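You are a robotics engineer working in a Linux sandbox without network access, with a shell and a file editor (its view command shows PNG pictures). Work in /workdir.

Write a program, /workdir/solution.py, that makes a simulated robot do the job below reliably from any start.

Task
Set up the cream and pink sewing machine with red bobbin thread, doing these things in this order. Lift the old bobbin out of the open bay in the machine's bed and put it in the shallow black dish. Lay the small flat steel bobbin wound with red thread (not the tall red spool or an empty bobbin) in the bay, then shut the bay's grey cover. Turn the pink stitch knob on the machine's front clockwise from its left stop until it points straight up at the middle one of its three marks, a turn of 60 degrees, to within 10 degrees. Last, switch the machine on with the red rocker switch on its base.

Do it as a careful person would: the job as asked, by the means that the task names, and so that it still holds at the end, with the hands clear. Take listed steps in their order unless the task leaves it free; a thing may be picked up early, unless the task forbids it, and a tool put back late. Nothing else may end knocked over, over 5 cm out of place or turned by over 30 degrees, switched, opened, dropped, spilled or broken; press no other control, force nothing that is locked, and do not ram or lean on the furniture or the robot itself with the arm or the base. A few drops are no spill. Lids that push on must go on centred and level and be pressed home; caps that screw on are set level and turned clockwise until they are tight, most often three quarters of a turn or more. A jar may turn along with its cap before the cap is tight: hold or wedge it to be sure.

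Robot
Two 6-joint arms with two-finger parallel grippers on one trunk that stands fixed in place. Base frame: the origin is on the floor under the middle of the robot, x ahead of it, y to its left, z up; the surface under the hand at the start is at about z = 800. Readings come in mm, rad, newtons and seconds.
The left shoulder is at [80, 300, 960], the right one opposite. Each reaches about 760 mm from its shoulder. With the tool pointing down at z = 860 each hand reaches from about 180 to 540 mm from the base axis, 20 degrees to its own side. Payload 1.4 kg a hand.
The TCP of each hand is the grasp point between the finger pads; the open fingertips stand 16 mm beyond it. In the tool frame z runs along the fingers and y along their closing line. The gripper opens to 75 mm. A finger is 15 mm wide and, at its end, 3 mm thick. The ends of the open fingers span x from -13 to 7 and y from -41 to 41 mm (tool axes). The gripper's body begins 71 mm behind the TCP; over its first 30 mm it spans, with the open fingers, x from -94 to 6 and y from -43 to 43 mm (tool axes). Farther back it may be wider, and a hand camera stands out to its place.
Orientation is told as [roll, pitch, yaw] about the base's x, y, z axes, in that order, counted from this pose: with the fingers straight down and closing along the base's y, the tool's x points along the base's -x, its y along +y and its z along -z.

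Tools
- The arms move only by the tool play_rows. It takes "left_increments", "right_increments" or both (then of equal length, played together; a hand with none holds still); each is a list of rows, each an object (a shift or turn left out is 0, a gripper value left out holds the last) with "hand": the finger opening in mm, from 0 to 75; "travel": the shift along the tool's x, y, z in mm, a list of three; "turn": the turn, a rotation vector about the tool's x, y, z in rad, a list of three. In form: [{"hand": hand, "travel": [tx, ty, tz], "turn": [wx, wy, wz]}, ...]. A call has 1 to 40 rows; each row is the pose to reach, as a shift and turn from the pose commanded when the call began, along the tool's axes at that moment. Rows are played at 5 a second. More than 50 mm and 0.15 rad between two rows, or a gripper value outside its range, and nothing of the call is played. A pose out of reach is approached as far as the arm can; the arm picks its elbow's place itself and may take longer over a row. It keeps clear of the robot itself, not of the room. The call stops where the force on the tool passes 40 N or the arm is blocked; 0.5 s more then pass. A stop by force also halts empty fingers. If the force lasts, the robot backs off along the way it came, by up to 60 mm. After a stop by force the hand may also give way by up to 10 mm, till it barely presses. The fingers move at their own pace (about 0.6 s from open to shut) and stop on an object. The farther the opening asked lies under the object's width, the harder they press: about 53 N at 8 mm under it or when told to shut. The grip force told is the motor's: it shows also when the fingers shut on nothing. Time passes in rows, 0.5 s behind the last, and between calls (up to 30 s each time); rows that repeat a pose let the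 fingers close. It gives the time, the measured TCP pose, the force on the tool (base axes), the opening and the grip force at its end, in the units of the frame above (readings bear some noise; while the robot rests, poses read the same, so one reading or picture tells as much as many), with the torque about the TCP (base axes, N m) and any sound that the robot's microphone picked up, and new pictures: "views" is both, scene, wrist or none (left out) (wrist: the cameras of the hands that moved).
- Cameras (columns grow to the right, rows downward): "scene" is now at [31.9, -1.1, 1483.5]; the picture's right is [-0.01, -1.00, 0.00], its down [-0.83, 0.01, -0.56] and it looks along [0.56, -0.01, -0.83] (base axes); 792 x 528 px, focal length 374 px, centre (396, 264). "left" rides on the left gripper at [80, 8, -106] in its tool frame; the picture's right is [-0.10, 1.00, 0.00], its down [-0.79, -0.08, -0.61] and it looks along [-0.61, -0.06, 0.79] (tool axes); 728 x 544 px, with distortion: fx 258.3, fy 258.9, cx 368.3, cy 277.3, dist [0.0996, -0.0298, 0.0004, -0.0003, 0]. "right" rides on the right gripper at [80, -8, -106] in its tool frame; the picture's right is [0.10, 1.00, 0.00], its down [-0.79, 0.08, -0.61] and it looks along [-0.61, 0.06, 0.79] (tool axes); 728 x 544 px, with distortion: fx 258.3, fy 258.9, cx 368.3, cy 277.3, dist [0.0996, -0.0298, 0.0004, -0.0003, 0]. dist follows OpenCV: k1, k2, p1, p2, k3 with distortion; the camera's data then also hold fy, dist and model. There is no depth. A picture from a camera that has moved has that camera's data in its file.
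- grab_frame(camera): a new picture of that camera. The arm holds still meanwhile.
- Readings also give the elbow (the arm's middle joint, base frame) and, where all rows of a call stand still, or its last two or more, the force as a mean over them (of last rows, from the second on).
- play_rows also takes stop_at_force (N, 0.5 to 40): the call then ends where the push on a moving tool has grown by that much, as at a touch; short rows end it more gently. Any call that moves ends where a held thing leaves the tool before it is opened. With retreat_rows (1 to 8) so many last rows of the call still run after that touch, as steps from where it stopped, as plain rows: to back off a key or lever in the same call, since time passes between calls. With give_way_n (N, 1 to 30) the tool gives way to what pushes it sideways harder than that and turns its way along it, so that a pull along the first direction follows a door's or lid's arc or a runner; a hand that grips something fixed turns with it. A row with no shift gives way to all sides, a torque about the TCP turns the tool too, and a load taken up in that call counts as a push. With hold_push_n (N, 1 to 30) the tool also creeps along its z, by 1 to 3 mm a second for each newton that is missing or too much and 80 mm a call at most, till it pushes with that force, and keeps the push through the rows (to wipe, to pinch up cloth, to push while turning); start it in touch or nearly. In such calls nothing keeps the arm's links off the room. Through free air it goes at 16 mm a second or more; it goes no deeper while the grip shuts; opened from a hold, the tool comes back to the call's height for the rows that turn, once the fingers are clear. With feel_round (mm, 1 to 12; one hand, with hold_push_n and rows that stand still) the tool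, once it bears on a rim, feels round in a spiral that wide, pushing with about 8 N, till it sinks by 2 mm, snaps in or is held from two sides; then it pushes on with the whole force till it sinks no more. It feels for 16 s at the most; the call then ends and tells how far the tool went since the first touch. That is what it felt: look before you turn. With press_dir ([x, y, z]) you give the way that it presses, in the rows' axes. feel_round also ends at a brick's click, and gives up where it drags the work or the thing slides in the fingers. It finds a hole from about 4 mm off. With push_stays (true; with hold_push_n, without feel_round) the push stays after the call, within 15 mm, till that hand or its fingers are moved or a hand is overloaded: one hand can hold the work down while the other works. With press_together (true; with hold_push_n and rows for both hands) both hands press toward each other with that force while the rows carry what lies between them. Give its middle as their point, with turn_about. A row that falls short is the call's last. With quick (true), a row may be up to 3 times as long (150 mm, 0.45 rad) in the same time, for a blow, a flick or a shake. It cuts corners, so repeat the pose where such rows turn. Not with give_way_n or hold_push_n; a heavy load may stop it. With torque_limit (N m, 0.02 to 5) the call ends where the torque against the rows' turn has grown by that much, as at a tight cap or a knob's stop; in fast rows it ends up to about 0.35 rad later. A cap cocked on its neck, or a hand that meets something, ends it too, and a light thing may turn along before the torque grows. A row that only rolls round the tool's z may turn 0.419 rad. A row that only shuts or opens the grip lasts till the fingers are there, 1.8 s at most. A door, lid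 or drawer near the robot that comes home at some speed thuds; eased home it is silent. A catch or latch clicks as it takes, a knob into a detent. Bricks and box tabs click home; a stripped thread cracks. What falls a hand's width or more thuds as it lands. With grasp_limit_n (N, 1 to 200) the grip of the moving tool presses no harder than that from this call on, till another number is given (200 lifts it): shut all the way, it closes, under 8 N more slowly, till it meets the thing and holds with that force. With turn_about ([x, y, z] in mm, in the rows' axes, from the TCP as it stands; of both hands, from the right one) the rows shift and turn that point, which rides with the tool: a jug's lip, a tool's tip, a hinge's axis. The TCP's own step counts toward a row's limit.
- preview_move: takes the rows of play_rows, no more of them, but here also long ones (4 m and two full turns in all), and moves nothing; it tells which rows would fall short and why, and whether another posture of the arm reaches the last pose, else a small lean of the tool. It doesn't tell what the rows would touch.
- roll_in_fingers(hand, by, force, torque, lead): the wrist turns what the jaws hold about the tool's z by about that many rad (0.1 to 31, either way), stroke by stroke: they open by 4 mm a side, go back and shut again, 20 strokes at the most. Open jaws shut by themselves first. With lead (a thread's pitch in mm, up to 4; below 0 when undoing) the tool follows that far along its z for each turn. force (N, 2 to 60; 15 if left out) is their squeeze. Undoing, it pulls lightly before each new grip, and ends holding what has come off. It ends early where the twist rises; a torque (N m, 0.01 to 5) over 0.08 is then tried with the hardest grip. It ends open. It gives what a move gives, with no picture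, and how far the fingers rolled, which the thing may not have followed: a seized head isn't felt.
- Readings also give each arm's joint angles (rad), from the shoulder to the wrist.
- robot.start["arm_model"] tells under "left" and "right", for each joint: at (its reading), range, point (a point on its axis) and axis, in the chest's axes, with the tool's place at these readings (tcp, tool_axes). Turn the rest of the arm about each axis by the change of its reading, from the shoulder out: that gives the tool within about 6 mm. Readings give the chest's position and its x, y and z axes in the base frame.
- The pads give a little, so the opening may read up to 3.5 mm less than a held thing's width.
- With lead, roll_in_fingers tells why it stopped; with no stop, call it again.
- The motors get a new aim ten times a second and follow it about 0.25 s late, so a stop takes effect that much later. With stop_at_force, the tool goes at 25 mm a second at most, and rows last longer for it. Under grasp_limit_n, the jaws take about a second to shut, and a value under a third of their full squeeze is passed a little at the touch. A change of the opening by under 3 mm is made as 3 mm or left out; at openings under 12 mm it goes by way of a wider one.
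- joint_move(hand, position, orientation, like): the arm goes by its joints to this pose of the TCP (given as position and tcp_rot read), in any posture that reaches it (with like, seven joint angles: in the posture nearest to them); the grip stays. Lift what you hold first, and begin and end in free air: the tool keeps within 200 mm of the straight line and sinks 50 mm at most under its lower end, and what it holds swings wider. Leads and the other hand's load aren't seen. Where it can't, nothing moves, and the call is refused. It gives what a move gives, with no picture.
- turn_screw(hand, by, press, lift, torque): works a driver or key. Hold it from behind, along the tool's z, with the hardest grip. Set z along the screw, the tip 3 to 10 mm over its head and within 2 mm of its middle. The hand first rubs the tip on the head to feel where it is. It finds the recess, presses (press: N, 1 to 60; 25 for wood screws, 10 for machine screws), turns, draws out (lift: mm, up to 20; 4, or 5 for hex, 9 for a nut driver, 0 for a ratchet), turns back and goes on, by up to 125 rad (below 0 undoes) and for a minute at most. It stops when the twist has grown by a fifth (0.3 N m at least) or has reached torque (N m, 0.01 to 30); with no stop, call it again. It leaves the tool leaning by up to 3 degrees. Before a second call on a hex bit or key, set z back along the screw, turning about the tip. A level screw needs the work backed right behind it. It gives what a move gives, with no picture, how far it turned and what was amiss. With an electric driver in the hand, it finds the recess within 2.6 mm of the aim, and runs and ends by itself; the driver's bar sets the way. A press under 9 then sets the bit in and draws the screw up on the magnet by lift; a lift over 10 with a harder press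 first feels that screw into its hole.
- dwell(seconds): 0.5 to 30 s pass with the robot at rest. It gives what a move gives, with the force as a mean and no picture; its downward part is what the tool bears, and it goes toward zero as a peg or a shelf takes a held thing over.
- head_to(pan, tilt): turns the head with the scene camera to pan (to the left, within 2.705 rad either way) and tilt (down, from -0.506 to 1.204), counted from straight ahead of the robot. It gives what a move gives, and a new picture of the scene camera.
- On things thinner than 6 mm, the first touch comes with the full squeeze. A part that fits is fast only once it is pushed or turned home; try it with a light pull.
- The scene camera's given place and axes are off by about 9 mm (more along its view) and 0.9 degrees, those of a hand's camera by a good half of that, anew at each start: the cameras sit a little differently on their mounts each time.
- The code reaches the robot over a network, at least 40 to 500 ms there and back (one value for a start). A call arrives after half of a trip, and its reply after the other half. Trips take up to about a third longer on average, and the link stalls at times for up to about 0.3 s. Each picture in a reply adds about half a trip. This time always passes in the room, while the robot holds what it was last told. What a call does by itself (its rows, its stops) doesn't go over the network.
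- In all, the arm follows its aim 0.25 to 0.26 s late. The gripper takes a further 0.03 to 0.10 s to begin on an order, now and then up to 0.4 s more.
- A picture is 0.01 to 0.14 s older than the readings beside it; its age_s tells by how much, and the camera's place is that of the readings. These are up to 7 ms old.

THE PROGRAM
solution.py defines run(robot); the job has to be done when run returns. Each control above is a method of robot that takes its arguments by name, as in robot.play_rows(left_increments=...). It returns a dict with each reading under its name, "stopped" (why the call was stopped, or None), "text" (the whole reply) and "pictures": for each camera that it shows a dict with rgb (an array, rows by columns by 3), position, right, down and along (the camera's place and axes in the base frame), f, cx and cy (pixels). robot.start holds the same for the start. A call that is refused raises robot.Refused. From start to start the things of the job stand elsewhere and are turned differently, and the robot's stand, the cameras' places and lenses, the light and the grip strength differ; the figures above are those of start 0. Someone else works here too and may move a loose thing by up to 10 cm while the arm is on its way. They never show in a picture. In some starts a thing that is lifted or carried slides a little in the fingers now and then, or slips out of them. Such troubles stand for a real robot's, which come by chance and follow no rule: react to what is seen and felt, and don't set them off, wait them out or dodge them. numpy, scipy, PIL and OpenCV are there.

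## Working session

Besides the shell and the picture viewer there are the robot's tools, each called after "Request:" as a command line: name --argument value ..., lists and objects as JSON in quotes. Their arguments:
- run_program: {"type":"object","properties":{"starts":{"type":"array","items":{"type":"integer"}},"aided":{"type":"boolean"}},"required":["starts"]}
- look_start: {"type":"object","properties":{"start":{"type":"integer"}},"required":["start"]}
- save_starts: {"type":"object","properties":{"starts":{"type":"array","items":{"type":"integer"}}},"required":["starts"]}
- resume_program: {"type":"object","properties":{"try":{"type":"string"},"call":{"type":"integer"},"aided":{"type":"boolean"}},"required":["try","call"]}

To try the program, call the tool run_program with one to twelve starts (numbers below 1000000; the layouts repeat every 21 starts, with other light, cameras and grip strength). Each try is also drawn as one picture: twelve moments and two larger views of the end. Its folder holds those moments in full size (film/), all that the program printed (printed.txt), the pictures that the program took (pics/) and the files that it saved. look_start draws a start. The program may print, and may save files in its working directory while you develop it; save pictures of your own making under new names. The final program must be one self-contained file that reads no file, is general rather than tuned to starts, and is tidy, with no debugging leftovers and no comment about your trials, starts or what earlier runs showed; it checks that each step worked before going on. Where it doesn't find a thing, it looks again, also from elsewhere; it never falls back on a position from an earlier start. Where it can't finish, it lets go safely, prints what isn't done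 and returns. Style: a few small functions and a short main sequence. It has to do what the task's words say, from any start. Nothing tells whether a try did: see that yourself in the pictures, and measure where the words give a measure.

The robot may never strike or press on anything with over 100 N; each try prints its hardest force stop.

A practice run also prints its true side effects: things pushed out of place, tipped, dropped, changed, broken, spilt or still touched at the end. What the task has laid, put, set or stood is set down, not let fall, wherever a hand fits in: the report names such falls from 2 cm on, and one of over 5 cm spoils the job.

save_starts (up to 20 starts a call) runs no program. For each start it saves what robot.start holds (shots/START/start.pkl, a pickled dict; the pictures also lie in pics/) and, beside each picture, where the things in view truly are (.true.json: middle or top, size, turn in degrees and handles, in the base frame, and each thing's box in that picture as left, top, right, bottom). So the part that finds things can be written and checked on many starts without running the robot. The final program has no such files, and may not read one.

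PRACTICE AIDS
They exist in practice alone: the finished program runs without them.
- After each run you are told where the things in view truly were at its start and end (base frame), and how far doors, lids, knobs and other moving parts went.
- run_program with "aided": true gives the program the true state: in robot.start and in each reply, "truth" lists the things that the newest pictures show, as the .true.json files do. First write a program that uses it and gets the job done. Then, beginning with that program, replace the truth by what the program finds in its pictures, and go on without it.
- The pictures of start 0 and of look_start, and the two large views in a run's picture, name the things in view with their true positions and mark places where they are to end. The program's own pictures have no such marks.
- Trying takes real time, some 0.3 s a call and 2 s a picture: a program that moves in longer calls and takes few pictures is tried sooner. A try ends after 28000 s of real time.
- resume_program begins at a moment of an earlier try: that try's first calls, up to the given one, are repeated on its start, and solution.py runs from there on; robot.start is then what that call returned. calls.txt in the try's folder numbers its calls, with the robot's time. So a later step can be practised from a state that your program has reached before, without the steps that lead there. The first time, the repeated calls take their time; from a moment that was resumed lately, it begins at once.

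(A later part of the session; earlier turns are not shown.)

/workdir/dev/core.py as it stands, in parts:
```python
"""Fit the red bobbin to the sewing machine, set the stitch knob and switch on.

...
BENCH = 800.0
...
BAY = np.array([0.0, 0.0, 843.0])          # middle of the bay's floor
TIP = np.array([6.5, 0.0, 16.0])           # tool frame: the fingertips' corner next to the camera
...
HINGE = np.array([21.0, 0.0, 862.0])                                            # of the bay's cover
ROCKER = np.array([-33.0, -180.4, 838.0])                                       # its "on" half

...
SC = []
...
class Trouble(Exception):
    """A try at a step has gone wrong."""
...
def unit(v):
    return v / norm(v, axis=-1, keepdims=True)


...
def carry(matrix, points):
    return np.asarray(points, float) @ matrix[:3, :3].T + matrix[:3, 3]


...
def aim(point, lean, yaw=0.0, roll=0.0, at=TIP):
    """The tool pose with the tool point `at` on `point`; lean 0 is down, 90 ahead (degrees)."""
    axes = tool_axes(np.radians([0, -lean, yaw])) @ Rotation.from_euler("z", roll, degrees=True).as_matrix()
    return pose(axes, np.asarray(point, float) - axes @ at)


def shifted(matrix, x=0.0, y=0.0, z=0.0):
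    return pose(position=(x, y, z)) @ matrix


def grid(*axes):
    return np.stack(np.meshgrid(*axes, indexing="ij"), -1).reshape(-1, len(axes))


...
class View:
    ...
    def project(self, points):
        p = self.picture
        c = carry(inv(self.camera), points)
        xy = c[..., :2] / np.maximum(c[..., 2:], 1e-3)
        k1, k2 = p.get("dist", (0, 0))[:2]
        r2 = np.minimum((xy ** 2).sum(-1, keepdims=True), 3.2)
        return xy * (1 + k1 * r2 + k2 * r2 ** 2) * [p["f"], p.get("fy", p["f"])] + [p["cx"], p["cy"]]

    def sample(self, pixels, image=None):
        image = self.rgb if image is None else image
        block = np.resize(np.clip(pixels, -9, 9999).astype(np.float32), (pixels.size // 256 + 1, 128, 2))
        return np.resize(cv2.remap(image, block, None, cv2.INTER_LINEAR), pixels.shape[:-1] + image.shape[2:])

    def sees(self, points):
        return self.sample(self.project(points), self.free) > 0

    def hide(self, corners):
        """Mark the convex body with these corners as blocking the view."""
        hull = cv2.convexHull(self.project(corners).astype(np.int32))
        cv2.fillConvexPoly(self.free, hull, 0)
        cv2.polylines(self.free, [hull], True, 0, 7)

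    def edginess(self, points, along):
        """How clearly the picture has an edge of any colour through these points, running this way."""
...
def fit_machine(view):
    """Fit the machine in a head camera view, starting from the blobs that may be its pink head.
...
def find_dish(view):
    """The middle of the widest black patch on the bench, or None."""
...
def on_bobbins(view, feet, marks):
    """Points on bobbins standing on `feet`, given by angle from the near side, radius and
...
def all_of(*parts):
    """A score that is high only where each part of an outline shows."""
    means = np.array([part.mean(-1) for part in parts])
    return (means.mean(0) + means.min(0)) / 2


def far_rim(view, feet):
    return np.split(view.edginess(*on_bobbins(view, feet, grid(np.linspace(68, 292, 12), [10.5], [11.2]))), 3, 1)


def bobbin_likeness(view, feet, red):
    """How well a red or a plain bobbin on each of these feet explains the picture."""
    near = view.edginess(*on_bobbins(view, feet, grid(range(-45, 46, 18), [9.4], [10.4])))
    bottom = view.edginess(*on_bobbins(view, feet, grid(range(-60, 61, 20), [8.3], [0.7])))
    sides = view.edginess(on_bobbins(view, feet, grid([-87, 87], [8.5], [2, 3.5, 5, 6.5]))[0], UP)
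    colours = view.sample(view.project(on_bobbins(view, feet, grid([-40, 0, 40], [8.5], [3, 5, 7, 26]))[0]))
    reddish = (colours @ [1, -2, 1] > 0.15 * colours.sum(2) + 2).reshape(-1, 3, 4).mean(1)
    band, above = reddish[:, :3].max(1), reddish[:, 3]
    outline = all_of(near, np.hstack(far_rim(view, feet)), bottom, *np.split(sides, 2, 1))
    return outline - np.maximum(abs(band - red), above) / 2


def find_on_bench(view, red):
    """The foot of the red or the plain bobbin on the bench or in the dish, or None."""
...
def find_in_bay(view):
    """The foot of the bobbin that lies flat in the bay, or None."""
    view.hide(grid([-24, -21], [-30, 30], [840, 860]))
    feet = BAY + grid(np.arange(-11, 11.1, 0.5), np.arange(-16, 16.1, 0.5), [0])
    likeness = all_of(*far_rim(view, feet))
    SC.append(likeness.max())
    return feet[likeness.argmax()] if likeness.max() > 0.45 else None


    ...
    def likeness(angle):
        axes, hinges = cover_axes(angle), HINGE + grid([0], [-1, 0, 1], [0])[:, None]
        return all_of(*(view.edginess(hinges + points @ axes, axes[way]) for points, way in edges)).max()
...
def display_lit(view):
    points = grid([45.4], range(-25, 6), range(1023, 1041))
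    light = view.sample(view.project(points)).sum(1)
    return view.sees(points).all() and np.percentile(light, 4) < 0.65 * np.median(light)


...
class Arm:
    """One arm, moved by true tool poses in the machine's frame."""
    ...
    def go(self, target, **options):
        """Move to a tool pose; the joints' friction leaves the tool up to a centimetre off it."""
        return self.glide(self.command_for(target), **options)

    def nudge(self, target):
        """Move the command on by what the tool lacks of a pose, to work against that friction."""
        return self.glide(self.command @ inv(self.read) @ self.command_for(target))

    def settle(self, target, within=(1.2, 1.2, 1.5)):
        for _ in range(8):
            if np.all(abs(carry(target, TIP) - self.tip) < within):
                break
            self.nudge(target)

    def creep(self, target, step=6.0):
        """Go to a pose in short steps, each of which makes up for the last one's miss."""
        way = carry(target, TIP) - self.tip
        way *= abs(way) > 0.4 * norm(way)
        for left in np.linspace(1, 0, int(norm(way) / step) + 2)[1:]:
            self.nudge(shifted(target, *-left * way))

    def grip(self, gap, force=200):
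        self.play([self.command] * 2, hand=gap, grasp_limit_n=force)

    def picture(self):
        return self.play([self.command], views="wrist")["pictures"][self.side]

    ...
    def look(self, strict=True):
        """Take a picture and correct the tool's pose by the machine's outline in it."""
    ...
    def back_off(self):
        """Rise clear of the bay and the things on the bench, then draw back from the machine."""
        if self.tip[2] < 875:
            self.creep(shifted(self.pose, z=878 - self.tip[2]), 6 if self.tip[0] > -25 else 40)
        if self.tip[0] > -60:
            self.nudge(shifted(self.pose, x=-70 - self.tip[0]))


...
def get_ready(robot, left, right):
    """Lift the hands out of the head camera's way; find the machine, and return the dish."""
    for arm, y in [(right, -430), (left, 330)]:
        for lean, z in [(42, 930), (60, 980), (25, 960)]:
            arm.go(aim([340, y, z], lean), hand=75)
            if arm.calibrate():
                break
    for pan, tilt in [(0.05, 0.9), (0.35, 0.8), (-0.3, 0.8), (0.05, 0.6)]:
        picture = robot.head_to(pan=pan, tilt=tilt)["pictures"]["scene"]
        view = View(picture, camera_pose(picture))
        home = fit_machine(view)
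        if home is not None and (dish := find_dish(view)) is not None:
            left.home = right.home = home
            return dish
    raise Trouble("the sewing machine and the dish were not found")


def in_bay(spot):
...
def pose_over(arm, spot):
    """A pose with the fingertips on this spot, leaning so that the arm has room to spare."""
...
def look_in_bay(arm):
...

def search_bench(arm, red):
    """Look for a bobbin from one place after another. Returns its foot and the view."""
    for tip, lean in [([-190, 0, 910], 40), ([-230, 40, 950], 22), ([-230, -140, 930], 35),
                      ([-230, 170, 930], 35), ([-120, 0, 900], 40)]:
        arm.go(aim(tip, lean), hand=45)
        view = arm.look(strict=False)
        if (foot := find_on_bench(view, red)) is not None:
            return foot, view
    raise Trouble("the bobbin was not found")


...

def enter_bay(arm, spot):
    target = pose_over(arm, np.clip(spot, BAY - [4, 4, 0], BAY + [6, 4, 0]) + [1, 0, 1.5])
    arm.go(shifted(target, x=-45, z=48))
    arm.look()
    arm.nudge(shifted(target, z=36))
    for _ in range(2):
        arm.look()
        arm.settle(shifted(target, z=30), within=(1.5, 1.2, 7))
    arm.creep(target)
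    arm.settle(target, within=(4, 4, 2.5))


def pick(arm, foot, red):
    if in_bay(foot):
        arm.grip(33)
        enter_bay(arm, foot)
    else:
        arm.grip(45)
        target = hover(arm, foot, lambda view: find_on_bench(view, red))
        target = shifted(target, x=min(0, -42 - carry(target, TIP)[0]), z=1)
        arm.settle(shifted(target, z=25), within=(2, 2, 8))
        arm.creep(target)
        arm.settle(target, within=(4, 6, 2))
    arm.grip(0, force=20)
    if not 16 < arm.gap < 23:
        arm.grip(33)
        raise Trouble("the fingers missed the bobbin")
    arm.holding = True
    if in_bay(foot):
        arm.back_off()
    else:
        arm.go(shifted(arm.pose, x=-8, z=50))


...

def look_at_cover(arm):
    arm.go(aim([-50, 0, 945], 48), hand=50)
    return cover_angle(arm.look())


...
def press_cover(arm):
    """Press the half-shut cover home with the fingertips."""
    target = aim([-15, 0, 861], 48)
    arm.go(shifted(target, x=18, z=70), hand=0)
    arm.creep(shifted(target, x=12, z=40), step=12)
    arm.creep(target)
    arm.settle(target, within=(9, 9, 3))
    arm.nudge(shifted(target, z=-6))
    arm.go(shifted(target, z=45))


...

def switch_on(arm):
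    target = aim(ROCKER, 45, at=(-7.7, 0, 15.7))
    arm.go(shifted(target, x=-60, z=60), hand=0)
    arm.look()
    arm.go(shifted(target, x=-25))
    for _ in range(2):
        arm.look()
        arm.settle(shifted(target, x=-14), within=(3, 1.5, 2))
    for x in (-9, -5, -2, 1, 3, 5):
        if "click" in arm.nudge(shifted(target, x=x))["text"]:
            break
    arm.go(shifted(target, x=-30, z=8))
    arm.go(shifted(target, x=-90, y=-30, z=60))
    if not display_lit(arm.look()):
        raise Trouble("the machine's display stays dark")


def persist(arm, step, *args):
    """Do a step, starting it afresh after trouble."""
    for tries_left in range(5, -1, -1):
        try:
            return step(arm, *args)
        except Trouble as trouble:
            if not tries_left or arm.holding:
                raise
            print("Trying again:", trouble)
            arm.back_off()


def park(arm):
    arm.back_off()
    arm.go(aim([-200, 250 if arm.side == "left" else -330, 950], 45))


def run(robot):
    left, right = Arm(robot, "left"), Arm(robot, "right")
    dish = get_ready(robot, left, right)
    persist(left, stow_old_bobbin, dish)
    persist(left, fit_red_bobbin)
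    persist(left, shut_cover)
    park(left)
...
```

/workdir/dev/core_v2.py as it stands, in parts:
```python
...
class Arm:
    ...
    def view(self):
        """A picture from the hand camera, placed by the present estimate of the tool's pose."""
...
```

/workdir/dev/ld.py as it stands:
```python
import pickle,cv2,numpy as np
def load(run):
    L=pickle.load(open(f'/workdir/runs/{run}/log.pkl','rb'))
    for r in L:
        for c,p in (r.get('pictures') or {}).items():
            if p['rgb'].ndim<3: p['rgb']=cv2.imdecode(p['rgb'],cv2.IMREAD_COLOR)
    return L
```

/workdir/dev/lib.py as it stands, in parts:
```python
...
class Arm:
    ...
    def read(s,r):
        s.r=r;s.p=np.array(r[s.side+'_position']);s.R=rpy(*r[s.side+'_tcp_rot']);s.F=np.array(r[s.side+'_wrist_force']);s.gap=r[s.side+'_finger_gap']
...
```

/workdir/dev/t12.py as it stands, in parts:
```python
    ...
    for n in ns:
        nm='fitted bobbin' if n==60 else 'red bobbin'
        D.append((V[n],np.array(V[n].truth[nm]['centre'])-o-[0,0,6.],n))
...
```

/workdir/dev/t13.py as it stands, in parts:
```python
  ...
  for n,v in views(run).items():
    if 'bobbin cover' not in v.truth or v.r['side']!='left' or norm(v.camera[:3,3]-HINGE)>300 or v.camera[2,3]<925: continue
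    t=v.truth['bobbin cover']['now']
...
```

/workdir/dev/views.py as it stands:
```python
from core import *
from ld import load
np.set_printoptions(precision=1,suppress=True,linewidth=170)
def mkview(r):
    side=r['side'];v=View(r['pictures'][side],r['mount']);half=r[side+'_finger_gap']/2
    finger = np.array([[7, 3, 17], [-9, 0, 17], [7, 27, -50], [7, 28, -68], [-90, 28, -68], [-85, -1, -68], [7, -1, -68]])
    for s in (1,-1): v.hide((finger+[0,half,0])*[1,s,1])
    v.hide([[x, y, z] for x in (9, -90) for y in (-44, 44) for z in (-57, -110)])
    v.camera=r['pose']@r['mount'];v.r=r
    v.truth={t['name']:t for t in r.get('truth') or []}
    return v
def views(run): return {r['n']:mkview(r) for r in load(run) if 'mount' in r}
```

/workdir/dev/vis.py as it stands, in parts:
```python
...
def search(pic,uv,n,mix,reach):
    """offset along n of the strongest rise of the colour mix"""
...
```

View /tmp/m.png

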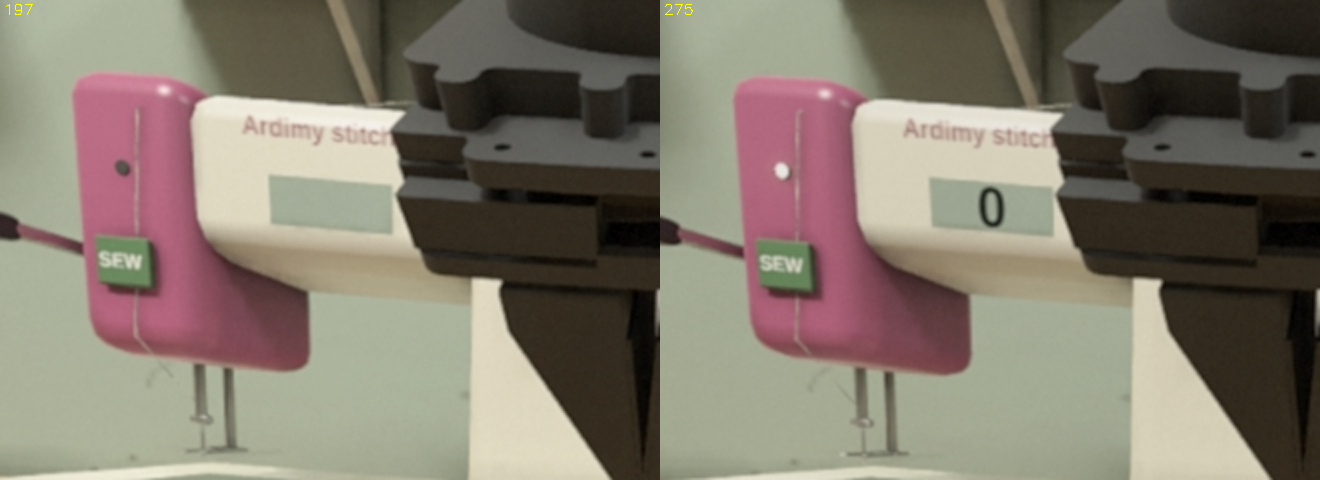

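```bash
cd /workdir/dev; cat > t15.py <<'E'
from views import *
import sys
V=views('009_start0')
for n in (197,275):
    v=V[n];points = grid([45.4], range(-25, 6), range(1023, 1041));light = v.sample(v.project(points)).sum(1)
    print(v.sees(points).mean(),np.percentile(light,4)/np.median(light))
feet = BAY + grid(np.arange(-11, 11.1, 0.5), np.arange(-16, 16.1, 0.5), [0])
for run in sys.argv[1:]:
  o=None;seen=0
  for n,v in views(run).items():
    if o is None: o=np.array(v.truth['fitted bobbin']['centre'])*[1,1,0]
    c=v.camera[:3,3]
    if v.r['side']!='left' or norm(c-BAY)>290 or unit(c-BAY)[2]<.3 or not v.r['ok'] or v.truth.get('bobbin cover',{}).get('now',0)<90: continue
    seen+=1
    if run=='009_start17' and seen>5: break
    inb=[np.array(t['centre'])-o-[0,0,849] for k,t in v.truth.items() if k in('fitted bobbin','red bobbin')]
    inb=[b for b in inb if norm(b)<15]
    v.hide(grid([-24, -21], [-30, 30], [840, 860]))
    far=far_rim(v,feet);near = v.edginess(*on_bobbins(v, feet, grid(range(-45, 46, 18), [9.4], [10.4])))
    ring=v.edginess(*on_bobbins(v, feet, grid(np.arange(-34, 315, 22.5), [10.4], [10.6])))
    out=[]
    for s in (all_of(*far),all_of(near,*far),np.c_[near,np.hstack(far)].mean(1),ring.mean(1),all_of(*np.split(ring,4,1))):
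        out.append('%s %.2f'%(np.round(feet[s.argmax()]-BAY-(inb[0] if inb else 0),1)[:2] if inb else '  -  ',s.max()))
    print(run,n,c.astype(int),' | '.join(out))
E
python t15.py 006_start0 007_start0 008_start0 009_start0 009_start8 009_start17
```

```text
0.25985663082437277 0.99000734
0.24910394265232974 0.21944895
006_start0 9 [-161    4  927] [-2.  0.] 0.71 | [-2.  0.] 0.29 | [-2.  0.] 0.52 | [0. 0.] 0.57 | [0. 0.] 0.28
006_start0 20 [-141    6  911] [-1.5  0.5] 0.59 | [-2.  0.] 0.27 | [-2.  0.] 0.48 | [-0.5  0. ] 0.48 | [-0.5  0. ] 0.24
006_start0 29 [-151   12  904] [-2.  1.] 0.39 | [-2.  1.] 0.20 | [-2.  1.] 0.36 | [0.  0.5] 0.36 | [0.  0.5] 0.18
006_start0 36 [-138    6  888] [ 6. -5.] 0.10 | [ 6. -5.] 0.07 | [ 6. -5.] 0.12 | [ 7.5 -9. ] 0.12 | [ 7.5 -9. ] 0.06
006_start0 38 [-136    5  893] [2. 8.] 0.08 | [ 0. -8.] 0.06 | [ 0. -8.] 0.10 | [ 1.5 -5. ] 0.11 | [ 1.5 -5. ] 0.06
006_start0 43 [-138    6  906] [-2.  -0.5] 0.39 | [-2.  -0.5] 0.20 | [-2.  -0.5] 0.36 | [0. 0.] 0.39 | [0. 0.] 0.19
007_start0 14 [-173    4  913] [-0.5 -0.5] 0.46 | [-0.5 -0.5] 0.21 | [-0.5 -0.5] 0.37 | [-0.5  0. ] 0.36 | [-0.5  0. ] 0.18
007_start0 23 [-144    8  896] [-1.   0.5] 0.31 | [-1.   0.5] 0.16 | [-1.   0.5] 0.28 | [-0.5 -0.5] 0.24 | [-0.5 -0.5] 0.12
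007_start0 46 [-146    6  902]   -   0.07 |   -   0.04 |   -   0.07 |   -   0.07 |   -   0.03
007_start0 63 [-215   52  924]   -   0.04 |   -   0.03 |   -   0.05 |   -   0.04 |   -   0.02
007_start0 78 [-195    7  921]   -   0.07 |   -   0.04 |   -   0.08 |   -   0.08 |   -   0.04
007_start0 80 [-141    4  896]   -   0.03 |   -   0.02 |   -   0.05 |   -   0.04 |   -   0.02
007_start0 103 [-141    8  903]   -   0.10 |   -   0.05 |   -   0.07 |   -   0.08 |   -   0.05
007_start0 105 [-149    9  894]   -   0.07 |   -   0.03 |   -   0.06 |   -   0.07 |   -   0.03
007_start0 114 [-132    3  898]   -   0.09 |   -   0.07 |   -   0.10 |   -   0.11 |   -   0.06
007_start0 119 [-109    8  897]   -   0.11 |   -   0.10 |   -   0.26 |   -   0.19 |   -   0.11
007_start0 121 [-109    8  898]   -   0.13 |   -   0.12 |   -   0.23 |   -   0.22 |   -   0.10
008_start0 13 [-176    4  977] [-0.5  0. ] 0.80 | [-0.5  0. ] 0.56 | [-0.5  0. ] 0.69 | [-0.5  0. ] 0.69 | [1.5 0.5] 0.50
008_start0 22 [-190    8  906] [11.   0.5] 0.10 | [11.   0.5] 0.05 | [11.   0.5] 0.10 | [3. 1.] 0.10 | [3. 1.] 0.05
008_start0 24 [-148    4  902] [-4.  0.] 0.36 | [-1.5 -0.5] 0.19 | [-1.5 -0.5] 0.34 | [-1.5  0.5] 0.36 | [-1.5  0.5] 0.18
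008_start0 27 [-146    6  890] [11.  -6.5] 0.09 | [11. -6.] 0.05 | [11. -6.] 0.09 | [5.5 3. ] 0.08 | [5.5 3. ] 0.04
008_start0 62 [-215   55  919]   -   0.03 |   -   0.02 |   -   0.04 |   -   0.03 |   -   0.02
008_start0 86 [-192    2  916]   -   0.04 |   -   0.03 |   -   0.05 |   -   0.04 |   -   0.02
008_start0 88 [-146    6  896]   -   0.04 |   -   0.02 |   -   0.04 |   -   0.05 |   -   0.02
008_start0 89 [-146    6  896]   -   0.05 |   -   0.04 |   -   0.07 |   -   0.04 |   -   0.02
008_start0 112 [-180    3  960] [-2.5  0.5] 0.82 | [-2.5  0.5] 0.51 | [-2.5  0.5] 0.67 | [-0.5  0. ] 0.74 | [-0.5  0. ] 0.52
008_start0 114 [-195    6  971] [-1.5  0.5] 0.92 | [-1.5  0. ] 0.54 | [-1.5  0.5] 0.72 | [0.5 0. ] 0.76 | [0.5 0. ] 0.52
008_start0 129 [-198    4  971] [-1.5  0.5] 0.89 | [-1.  0.] 0.51 | [-1.   0.5] 0.68 | [0.5 0.5] 0.72 | [1.5 1. ] 0.46
008_start0 132 [-197    5  978] [-1.5  0.5] 0.87 | [-0.5  0. ] 0.55 | [-2.  0.] 0.71 | [-0.5  0. ] 0.79 | [-0.5  0. ] 0.60
008_start0 134 [-146    5  906] [-2.   0.5] 0.70 | [-2.5  0.5] 0.28 | [-2.5  0.5] 0.51 | [0.5 0.5] 0.54 | [0.5 0.5] 0.27
008_start0 137 [-135    7  890] [-3.  0.] 0.34 | [-3.  0.] 0.17 | [-3.  0.] 0.31 | [0. 0.] 0.34 | [0. 0.] 0.17
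009_start0 13 [-176    3  979] [-1.  0.] 0.74 | [0.5 0. ] 0.52 | [-1.  0.] 0.65 | [0.5 0.5] 0.75 | [0.5 0.5] 0.58
009_start0 24 [-148    3  906] [-2.5  0. ] 0.53 | [-2.5  0. ] 0.23 | [-2.5  0. ] 0.41 | [0. 0.] 0.46 | [0. 0.] 0.23
009_start0 60 [-214   51  922]   -   0.02 |   -   0.02 |   -   0.03 |   -   0.03 |   -   0.01
009_start0 84 [-192    1  917]   -   0.04 |   -   0.03 |   -   0.06 |   -   0.06 |   -   0.03
009_start0 86 [-145    9  894]   -   0.06 |   -   0.04 |   -   0.08 |   -   0.08 |   -   0.04
009_start0 88 [-145    8  891]   -   0.10 |   -   0.04 |   -   0.07 |   -   0.06 |   -   0.03
009_start0 110 [-179    4  963] [-1.5  0.5] 0.91 | [-1.   0.5] 0.71 | [-1.   0.5] 0.80 | [0. 0.] 0.82 | [0.5 1. ] 0.73
009_start0 112 [-195    8  972] [-0.5  0.5] 0.91 | [-0.5  0. ] 0.62 | [-0.5  0. ] 0.75 | [0.5 0.5] 0.78 | [0.5 0. ] 0.55
009_start0 114 [-146    5  910] [-1.   0.5] 0.85 | [-1.5  0.5] 0.33 | [-1.5  0.5] 0.58 | [1. 1.] 0.61 | [1. 1.] 0.30
009_start0 117 [-132    7  889] [-2.5  0. ] 0.35 | [-2.5  0. ] 0.18 | [-2.5  0. ] 0.31 | [0.5 0. ] 0.35 | [0.5 0. ] 0.18
009_start8 10 [-175    6  995] [-1.  0.] 0.60 | [-0.5  0. ] 0.58 | [-0.5  0. ] 0.67 | [0.  0.5] 0.71 | [0.  0.5] 0.63
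009_start8 14 [-187    9  944] [-1.5  0.5] 0.73 | [-1.5  0. ] 0.29 | [-1.5  0. ] 0.52 | [1. 0.] 0.56 | [1. 0.] 0.28
009_start8 16 [-145    6  936] [-1.  0.] 0.86 | [0.5 0. ] 0.42 | [0. 0.] 0.61 | [0. 0.] 0.67 | [1.5 0. ] 0.42
009_start8 18 [-142   11  927] [0. 0.] 0.81 | [-0.5  0. ] 0.32 | [-0.5  0. ] 0.57 | [0. 0.] 0.63 | [0. 0.] 0.32
009_start17 8 [-214    4  998] [-1.   0.5] 0.89 | [0.5 0. ] 0.39 | [-1.   0.5] 0.60 | [0. 0.] 0.66 | [2.5 0. ] 0.34
009_start17 10 [-152    5  996] [-1.   1.5] 0.34 | [-1.  1.] 0.34 | [-1.  -0.5] 0.62 | [-0.5 -0.5] 0.63 | [-0.5  0. ] 0.42
009_start17 20 [-243   12  950] [-2.5  1. ] 0.35 | [-2.   0.5] 0.18 | [-2.   0.5] 0.31 | [-0.5  1. ] 0.35 | [-0.5  1. ] 0.18
009_start17 23 [-223    6  994] [-0.5  0.5] 0.86 | [-1.   0.5] 0.33 | [-1.   0.5] 0.59 | [1.5 0. ] 0.61 | [1.5 0. ] 0.30
009_start17 25 [-150    4  995] [-1.  1.] 0.38 | [-1.  1.] 0.40 | [-1.  -0.5] 0.65 | [ 0.  -0.5] 0.61 | [0.  0.5] 0.41
```

```bash
cd /workdir/dev; python - <<'E'
s=open('core.py').read()
def rep(a,b):
    global s
    assert s.count(a)==1,(a,s.count(a))
    s=s.replace(a,b)
def between(a,b,new):
    global s
    i=s.index(a); j=s.index(b,i) if b else len(s)
    s=s[:i]+new+s[j:]
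between('def far_rim','    near = view','''def bobbin_likeness(view, feet, red):
    """How well a red or a plain bobbin on each of these feet explains the picture."""
    far = view.edginess(*on_bobbins(view, feet, grid(np.linspace(68, 292, 12), [10.5], [11.2])))
''')
rep("all_of(near, np.hstack(far_rim(view, feet)), bottom,","all_of(near, far, bottom,")
rep('''    likeness = all_of(*far_rim(view, feet))
    SC.append(likeness.max())
    return feet[likeness.argmax()] if likeness.max() > 0.45 else None''','''    likeness = view.edginess(*on_bobbins(view, feet, grid(np.arange(-34, 315, 22.5), [10.4], [10.6]))).mean(1)
    SC.append(likeness.max())
    return feet[likeness.argmax()] if likeness.max() > 0.35 else None''')
rep('''    points = grid([45.4], range(-25, 6), range(1023, 1041))
    light = view.sample(view.project(points)).sum(1)
    return view.sees(points).all() and np.percentile(light, 4) < 0.65 * np.median(light)''','''    """Whether the display shows its dark digit."""
    points = grid([45.4], range(-22, 3), range(1023, 1041))
    light = view.sample(view.project(points)).sum(1)
    SC.append(view.sees(points).mean())
    return view.sees(points).mean() > 0.8 and np.percentile(light, 10) < 0.65 * np.percentile(light, 80)''')
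rep('''        home = fit_machine(view)
        if home is not None and (dish := find_dish(view)) is not None:
            left.home = right.home = home
            return dish
    raise Trouble("the sewing machine and the dish were not found")''','''        home = fit_machine(view)
        if home is not None:
            for arm in (left, right):
                arm.home = home
                view.hide(carry(arm.pose, grid([-100, 110], [-60, 60], [-200, 20])))
            return find_dish(view)
    raise Trouble("the sewing machine was not found")''')
between('def search_bench','def enter_bay','''def search(arm, find):
    """Look for a thing on the bench from one place after another."""
    for tip, lean in [([-190, 0, 910], 40), ([-230, 40, 950], 22), ([-230, -140, 930], 35),
                      ([-230, 170, 930], 35), ([-120, 0, 900], 40)]:
        arm.go(aim(tip, lean))
        if (spot := find(arm.look(strict=False))) is not None:
            return spot
    raise Trouble("a bobbin or the dish was not found")


def hover(arm, find, spot=None):
    """Come down over a loose thing, finding it anew from each height in case it is moved.
    Returns the pose that has the fingertips on it."""
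    for _ in range(4):
        spot = search(arm, find) if spot is None else spot
        target = pose_over(arm, spot)
        for move, rise in [(arm.go, 65), (arm.nudge, 30)]:
            move(shifted(target, z=rise))
            before, spot = spot, find(arm.look(strict=False))
            if spot is None or norm(spot - before) > 20:
                break
            target = shifted(target, *spot - carry(target, TIP))
        else:
            return target
        arm.go(shifted(target, x=-10, z=85))
        spot = find(arm.look(strict=False))
    raise Trouble("a bobbin or the dish was lost from sight")


''')
between('def pick','def look_at_cover','''def pinch_bobbin(arm):
    arm.grip(0, force=20)
    if not 16 < arm.gap < 23:
        arm.grip(33)
        raise Trouble("the fingers missed the bobbin")
    arm.holding = True


def pick_from_bay(arm, foot):
    enter_bay(arm, foot)
    pinch_bobbin(arm)
    arm.back_off()


def pick_from_bench(arm, red):
    arm.grip(45)
    target = hover(arm, lambda view: find_on_bench(view, red))
    target = shifted(target, x=min(0, -42 - carry(target, TIP)[0]), z=1)
    arm.settle(shifted(target, z=25), within=(2, 2, 8))
    arm.creep(target)
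    arm.settle(target, within=(4, 6, 2))
    pinch_bobbin(arm)
    arm.go(shifted(arm.pose, x=-8, z=50))


def let_go(arm):
    arm.holding = False
    arm.grip(33)
    arm.back_off()


def set_down(arm, target):
    arm.creep(shifted(target, z=2), step=8)
    arm.settle(shifted(target, z=2), within=(15, 15, 3))
    let_go(arm)


def lies_in_dish(view):
    foot, dish = find_on_bench(view, red=False), find_dish(view)
    return None if foot is None or dish is None else norm(foot - dish) < 45


def stow_old_bobbin(arm, dish):
    if not arm.holding:
        if (foot := look_in_bay(arm)) is not None:
            pick_from_bay(arm, foot)
        elif search(arm, lies_in_dish):
            return
        else:
            pick_from_bench(arm, red=False)
    set_down(arm, hover(arm, find_dish, dish))
    if not lies_in_dish(arm.look(strict=False)):
        raise Trouble("the old bobbin is not in the dish")


def fit_red_bobbin(arm):
    if not arm.holding:
        if arm.tip[0] > -100 and look_in_bay(arm) is not None:
            return
        pick_from_bench(arm, red=True)
    arm.go(shifted(pose_over(arm, BAY), x=-70, z=25))
    enter_bay(arm, BAY)
    let_go(arm)
    if look_in_bay(arm) is None:
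        raise Trouble("the red bobbin does not lie in the bay")


''')
rep("target = aim([-15, 0, 861], 48)","target = aim([-15, 0, 861], 55)")
between('def switch_on',None,'''def switch_on(arm):
    target = aim(ROCKER, 45, at=(-7.7, 0, 15.7))
    arm.go(shifted(target, x=-60, z=60), hand=0)
    arm.look()
    arm.go(shifted(target, x=-25))
    for _ in range(2):
        arm.look()
        arm.settle(shifted(target, x=-14), within=(3, 1.5, 2))
    arm.creep(shifted(target, x=-4))
    for _ in range(8):                         # aimed upward too, as the wrist gives way downward
        if "click" in arm.nudge(shifted(target, x=2, z=3))["text"]:
            break
    arm.go(shifted(target, x=-30, z=8))
    arm.go(shifted(target, x=-90, y=-70, z=60))
    if not display_lit(arm.look()):
        raise Trouble("the machine's display stays dark")


def persist(arm, step, *args):
    """Do a step, starting it afresh after trouble."""
    for tries_left in range(5, -1, -1):
        try:
            return step(arm, *args)
        except Trouble as trouble:
            if not tries_left:
                raise
            print("Trying again:", trouble)
            arm.back_off()


def park(arm):
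    """Take the hand clear of the machine; a bobbin still in it goes on the bench first."""
    if arm.located:
        arm.back_off()
        if arm.holding:
            arm.go(aim([-110, 60, 850], 38))
            set_down(arm, aim([-110, 60, BENCH], 38))
        arm.go(aim([-200, 250 if arm.side == "left" else -330, 950], 45))


def run(robot):
    left, right = Arm(robot, "left"), Arm(robot, "right")
    to_do = ["put the old bobbin in the dish", "lay the red bobbin in the bay", "shut the cover",
             "turn the stitch knob", "switch on"]
    try:
        dish = get_ready(robot, left, right)
        for arm, step, *args in [(left, stow_old_bobbin, dish), (left, fit_red_bobbin), (left, shut_cover),
                                 (right, turn_knob), (right, switch_on)]:
            if step is turn_knob:
                park(left)
            persist(arm, step, *args)
            to_do.pop(0)
    except (Trouble, robot.Refused) as trouble:
        print(f"Stopped because {trouble}. Not done: {', '.join(to_do)}.")
        park(left)
    park(right)
''')
rep("ROCKER = np.array([-33.0, -180.4, 838.0])","ROCKER = np.array([-33.0, -180.4, 837.0])")
open('core.py','w').write(s)
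E
cat > build.sh <<'E'
cd /workdir; cat dev/core.py dev/wrap.py > solution.py; python -c "import ast;ast.parse(open('solution.py').read())"; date
E
sh build.sh
```

```text
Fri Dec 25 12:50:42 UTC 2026
```

Request:
run_program --starts '[17,8,2]' --aided true

```text
start 17: the program ran to its end; ended at 204 s after 111 calls; force stops 0; side effects: none; picture: runs/010_start17/film.png
truly, at the start (base frame, mm): fitted bobbin middle [540.0, 40.0, 849.0], turned 90.0 degrees; coin dish top [340.0, -130.0, 804.0], turned 90.0 degrees; red bobbin middle [269.0, 30.0, 806.0], turned 106.0 degrees; bobbin bay top [540.0, 40.0, 843.0], turned -90.0 degrees; bobbin cover middle [569.0, 40.0, 896.0], turned to 100.0 degrees (shut 0.0, open 100.0); stitch dial middle [563.0, -110.0, 990.0], turned to 0.0 degrees (shut 0.0, open 120.0); sewing machine power switch middle [512.0, -140.0, 829.0], turned to -12.0 degrees (shut -12.0, open 12.0); denim pocket middle [361.0, 382.0, 801.0], its own corners [[435.0, 324.0, 801.0], [418.0, 451.0, 801.0], [290.0, 439.0, 801.0], [308.0, 312.0, 801.0]], 100% lying open; red thread spool middle [505.0, -240.0, 827.0], turned -90.0 degrees; worn knee panel middle [352.0, 203.0, 801.0], its own corners [[411.0, 121.0, 801.0], [431.0, 258.0, 801.0], [296.0, 282.0, 801.0], [276.0, 146.0, 801.0]], 100% lying open; empty bobbin middle [515.0, -360.0, 806.0], turned -90.0 degrees; coin dish middle [340.0, -130.0, 807.0], turned 90.0 degrees; pin cushion middle [341.0, -501.0, 819.0]; sewing bench upper left drawer middle [415.0, -405.0, 689.0], slid to 0.0 (shut 0.0, open 328.0); sewing bench upper far left drawer middle [415.0, 185.0, 689.0], slid to 0.0 (shut 0.0, open 328.0); presser foot lever middle [572.0, 192.0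, 1000.0], turned to 0.2 degrees (shut 0.0, open 50.0)
truly, at the end (base frame, mm): fitted bobbin middle [340.0, -129.0, 810.0], turned 88.0 degrees; coin dish top [340.0, -130.0, 804.0], turned 90.0 degrees; red bobbin middle [269.0, 30.0, 806.0], turned 106.0 degrees; bobbin bay top [540.0, 40.0, 843.0], turned -90.0 degrees; bobbin cover middle [569.0, 40.0, 896.0], turned to 100.0 degrees (shut 0.0, open 100.0); stitch dial middle [563.0, -110.0, 990.0], turned to 0.0 degrees (shut 0.0, open 120.0); sewing machine power switch middle [512.0, -140.0, 829.0], turned to -12.0 degrees (shut -12.0, open 12.0); pin cushion middle [341.0, -501.0, 819.0]; worn knee panel middle [352.0, 203.0, 801.0], its own corners [[411.0, 121.0, 801.0], [431.0, 258.0, 801.0], [296.0, 282.0, 801.0], [276.0, 146.0, 801.0]], 100% lying open; denim pocket middle [361.0, 382.0, 801.0], its own corners [[435.0, 324.0, 801.0], [418.0, 451.0, 801.0], [290.0, 439.0, 801.0], [308.0, 312.0, 801.0]], 100% lying open; empty bobbin middle [515.0, -400.0, 806.0], turned -90.0 degrees; empty bobbin middle [515.0, -360.0, 806.0], turned -90.0 degrees; stock ribbon reel middle [445.0, -600.0, 812.0], turned -90.0 degrees; sewing bench upper left drawer middle [415.0, -405.0, 689.0], slid to 0.0 (shut 0.0, open 328.0); presser foot lever middle [572.0, 192.0, 1000.0], turned to 0.2 degrees (shut 0.0, open 50.0); red thread spool middle [505.0, -240.0, 827.0], turned -90.0 degrees
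truly, parts that move: bobbin cover turns from 0 (shut) to 100 (open) degrees: 100 at the start, 100 to 100 on the way, 100 at the end; stitch dial turns from 0 (shut) to 120 (open) degrees: 0 at the start, 0 to 0 on the way, 0 at the end; sewing machine power switch turns from -12 (shut) to 12 (open) degrees: -12 at the start, -12 to -12 on the way, -12 at the end; sewing bench upper left drawer slides from 0 (shut) to 328 (open) mm: 0 at the start, 0 to 0 on the way, 0 at the end; sewing bench upper far left drawer slides from 0 (shut) to 328 (open) mm: 0 at the start, 0 to 0 on the way, 0 at the end; presser foot lever turns from 0 (shut) to 50 (open) degrees: 0.2 at the start, 0.2 to 0.2 on the way, 0.2 at the end; sewing machine sew key slides from 0 (shut) to 3 (open) mm: -0 at the start, -0 to -0 on the way, -0 at the end; sewing machine needle bar slides from 0 (shut) to 12 (open) mm: -0 at the start, -0 to -0 on the way, -0 at the end
Trying again: a bobbin or the dish was not found
Trying again: a bobbin or the dish was not found
Trying again: a bobbin or the dish was not found
Trying again: a bobbin or the dish was not found
Trying again: a bobbin or the dish was not found
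Stopped because a bobbin or the dish was not found. Not done: lay the red bobbin in the bay, shut the cover, turn the stitch knob, switch on.

start 8: the program ran to its end; ended at 190 s after 111 calls; force stops 0; side effects: none; picture: runs/010_start8/film.png
truly, at the start (base frame, mm): fitted bobbin middle [590.0, 190.0, 849.0], turned 90.0 degrees; coin dish top [390.0, 20.0, 804.0], turned 90.0 degrees; red bobbin middle [361.0, 221.0, 806.0], turned 114.0 degrees; bobbin bay top [590.0, 190.0, 843.0], turned -90.0 degrees; bobbin cover middle [619.0, 190.0, 896.0], turned to 100.0 degrees (shut 0.0, open 100.0); stitch dial middle [613.0, 40.0, 990.0], turned to 0.0 degrees (shut 0.0, open 120.0); sewing machine power switch middle [562.0, 10.0, 829.0], turned to -12.0 degrees (shut -12.0, open 12.0); pin cushion middle [391.0, -351.0, 819.0]; worn knee panel middle [402.0, 353.0, 801.0], its own corners [[461.0, 271.0, 801.0], [481.0, 408.0, 801.0], [346.0, 432.0, 801.0], [326.0, 296.0, 801.0]], 100% lying open; empty bobbin middle [565.0, -250.0, 806.0], turned -90.0 degrees; stock ribbon reel middle [495.0, -450.0, 812.0], turned -90.0 degrees; empty bobbin middle [565.0, -210.0, 806.0], turned -90.0 degrees; sewing bench upper left drawer middle [465.0, -255.0, 689.0], slid to 0.0 (shut 0.0, open 328.0); sewing bench upper far left drawer middle [465.0, 335.0, 689.0], slid to 0.0 (shut 0.0, open 328.0); denim pocket middle [411.0, 532.0, 801.0], its own corners [[485.0, 474.0, 801.0], [468.0, 601.0, 801.0], [340.0, 589.0, 801.0], [358.0, 462.0, 801.0]], 100% lying open; sewing machine sew key middle [627.0, 292.0, 990.0], slid to -0.0 (shut 0.0, open 3.0)
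truly, at the end (base frame, mm): fitted bobbin middle [390.0, 21.0, 810.0], turned 90.0 degrees; coin dish top [390.0, 20.0, 804.0], turned 90.0 degrees; red bobbin middle [361.0, 221.0, 806.0], turned 114.0 degrees; bobbin bay top [590.0, 190.0, 843.0], turned -90.0 degrees; bobbin cover middle [619.0, 190.0, 896.0], turned to 100.0 degrees (shut 0.0, open 100.0); stitch dial middle [613.0, 40.0, 990.0], turned to 0.0 degrees (shut 0.0, open 120.0); sewing machine power switch middle [562.0, 10.0, 829.0], turned to -12.0 degrees (shut -12.0, open 12.0); pin cushion middle [391.0, -351.0, 819.0]; denim pocket middle [411.0, 532.0, 801.0], its own corners [[485.0, 474.0, 801.0], [468.0, 601.0, 801.0], [340.0, 589.0, 801.0], [358.0, 462.0, 801.0]], 100% lying open; worn knee panel middle [402.0, 353.0, 801.0], its own corners [[461.0, 271.0, 801.0], [481.0, 408.0, 801.0], [346.0, 432.0, 801.0], [326.0, 296.0, 801.0]], 100% lying open; stock ribbon reel middle [495.0, -450.0, 812.0], turned -90.0 degrees; empty reel middle [495.0, -570.0, 812.0], turned -90.0 degrees; presser foot lever middle [622.0, 342.0, 1000.0], turned to 0.2 degrees (shut 0.0, open 50.0); sewing machine sew key middle [627.0, 292.0, 990.0], slid to -0.0 (shut 0.0, open 3.0); sewing bench upper far left drawer middle [465.0, 335.0, 689.0], slid to 0.0 (shut 0.0, open 328.0); sewing machine needle bar middle [667.0, 290.0, 914.0], slid to -0.0 (shut 0.0, open 12.0)
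truly, parts that move: bobbin cover turns from 0 (shut) to 100 (open) degrees: 100 at the start, 100 to 100 on the way, 100 at the end; stitch dial turns from 0 (shut) to 120 (open) degrees: 0 at the start, 0 to 0 on the way, 0 at the end; sewing machine power switch turns from -12 (shut) to 12 (open) degrees: -12 at the start, -12 to -12 on the way, -12 at the end; sewing bench upper left drawer slides from 0 (shut) to 328 (open) mm: 0 at the start, 0 to 0 on the way, 0 at the end; sewing bench upper far left drawer slides from 0 (shut) to 328 (open) mm: 0 at the start, 0 to 0 on the way, 0 at the end; sewing machine sew key slides from 0 (shut) to 3 (open) mm: -0 at the start, -0 to -0 on the way, -0 at the end; presser foot lever turns from 0 (shut) to 50 (open) degrees: 0.2 at the start, 0.2 to 0.2 on the way, 0.2 at the end; presser foot slides from -1 (shut) to 19 (open) mm: 0.1 at the start, 0.1 to 0.1 on the way, 0.1 at the end
Trying again: a bobbin or the dish was not found
Trying again: a bobbin or the dish was not found
Trying again: a bobbin or the dish was not found
Trying again: a bobbin or the dish was not found
Trying again: a bobbin or the dish was not found
Stopped because a bobbin or the dish was not found. Not done: lay the red bobbin in the bay, shut the cover, turn the stitch knob, switch on.

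start 2: the program ran to its end; ended at 282 s after 179 calls; force stops 0; side effects: none; picture: runs/010_start2/film.png
truly, at the start (base frame, mm): fitted bobbin middle [540.0, -10.0, 849.0], turned 90.0 degrees; coin dish top [340.0, -180.0, 804.0], turned 90.0 degrees; red bobbin middle [415.0, -86.0, 806.0], turned -136.0 degrees; bobbin bay top [540.0, -10.0, 843.0], turned -90.0 degrees; bobbin cover middle [569.0, -10.0, 896.0], turned to 100.0 degrees (shut 0.0, open 100.0); stitch dial middle [563.0, -160.0, 990.0], turned to 0.0 degrees (shut 0.0, open 120.0); sewing machine power switch middle [512.0, -190.0, 829.0], turned to -12.0 degrees (shut -12.0, open 12.0); denim pocket middle [361.0, 332.0, 801.0], its own corners [[435.0, 274.0, 801.0], [418.0, 401.0, 801.0], [290.0, 389.0, 801.0], [308.0, 262.0, 801.0]], 100% lying open; red thread spool middle [505.0, -290.0, 827.0], turned -90.0 degrees; coin dish middle [340.0, -180.0, 807.0], turned 90.0 degrees; worn knee panel middle [352.0, 153.0, 801.0], its own corners [[411.0, 71.0, 801.0], [431.0, 208.0, 801.0], [296.0, 232.0, 801.0], [276.0, 96.0, 801.0]], 100% lying open; empty bobbin middle [515.0, -450.0, 806.0], turned -90.0 degrees; skirt hem panel middle [621.0, 331.0, 800.0], its own corners [[744.0, 275.0, 801.0], [738.0, 394.0, 801.0], [502.0, 383.0, 801.0], [507.0, 264.0, 801.0]], 100% lying open; sewing bench upper left drawer middle [415.0, -455.0, 689.0], slid to 0.0 (shut 0.0, open 328.0); sewing bench upper far left drawer middle [415.0, 135.0, 689.0], slid to 0.0 (shut 0.0, open 328.0); presser foot lever middle [572.0, 142.0, 1000.0], turned to 0.2 degrees (shut 0.0, open 50.0)
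truly, at the end (base frame, mm): fitted bobbin middle [339.0, -180.0, 810.0], turned 90.0 degrees; coin dish top [340.0, -180.0, 804.0], turned 90.0 degrees; bobbin bay top [540.0, -10.0, 843.0], turned -90.0 degrees; bobbin cover middle [528.0, -10.0, 863.0], turned to -0.0 degrees (shut 0.0, open 100.0); stitch dial middle [563.0, -160.0, 990.0], turned to 59.5 degrees (shut 0.0, open 120.0); sewing machine power switch middle [512.0, -190.0, 831.0], turned to 12.0 degrees (shut -12.0, open 12.0); worn knee panel middle [352.0, 153.0, 801.0], its own corners [[411.0, 71.0, 801.0], [431.0, 208.0, 801.0], [296.0, 232.0, 801.0], [276.0, 96.0, 801.0]], 100% lying open; denim pocket middle [361.0, 332.0, 801.0], its own corners [[435.0, 274.0, 801.0], [418.0, 401.0, 801.0], [290.0, 389.0, 801.0], [308.0, 262.0, 801.0]], 100% lying open; red thread spool middle [505.0, -290.0, 827.0], turned -90.0 degrees; coin dish middle [340.0, -180.0, 807.0], turned 90.0 degrees; empty bobbin middle [515.0, -410.0, 806.0], turned -90.0 degrees; presser foot lever middle [572.0, 142.0, 999.0], turned to 0.8 degrees (shut 0.0, open 50.0); pin cushion middle [341.0, -551.0, 819.0]; empty bobbin middle [515.0, -450.0, 806.0], turned -90.0 degrees; sewing machine sew key middle [577.0, 92.0, 990.0], slid to -0.0 (shut 0.0, open 3.0); sewing bench upper far left drawer middle [415.0, 135.0, 689.0], slid to 0.0 (shut 0.0, open 328.0)
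truly, parts that move: bobbin cover turns from 0 (shut) to 100 (open) degrees: 100 at the start, -0 to 100 on the way, -0 at the end; stitch dial turns from 0 (shut) to 120 (open) degrees: 0 at the start, 0 to 59.5 on the way, 59.5 at the end; sewing machine power switch turns from -12 (shut) to 12 (open) degrees: -12 at the start, -12 to 12 on the way, 12 at the end; sewing bench upper left drawer slides from 0 (shut) to 328 (open) mm: 0 at the start, 0 to 0 on the way, 0 at the end; sewing bench upper far left drawer slides from 0 (shut) to 328 (open) mm: 0 at the start, 0 to 0 on the way, 0 at the end; presser foot lever turns from 0 (shut) to 50 (open) degrees: 0.2 at the start, 0.2 to 0.8 on the way, 0.8 at the end; sewing machine sew key slides from 0 (shut) to 3 (open) mm: -0 at the start, -0 to -0 on the way, -0 at the end; sewing machine needle bar slides from 0 (shut) to 12 (open) mm: -0 at the start, -0 to -0 on the way, -0 at the end
```

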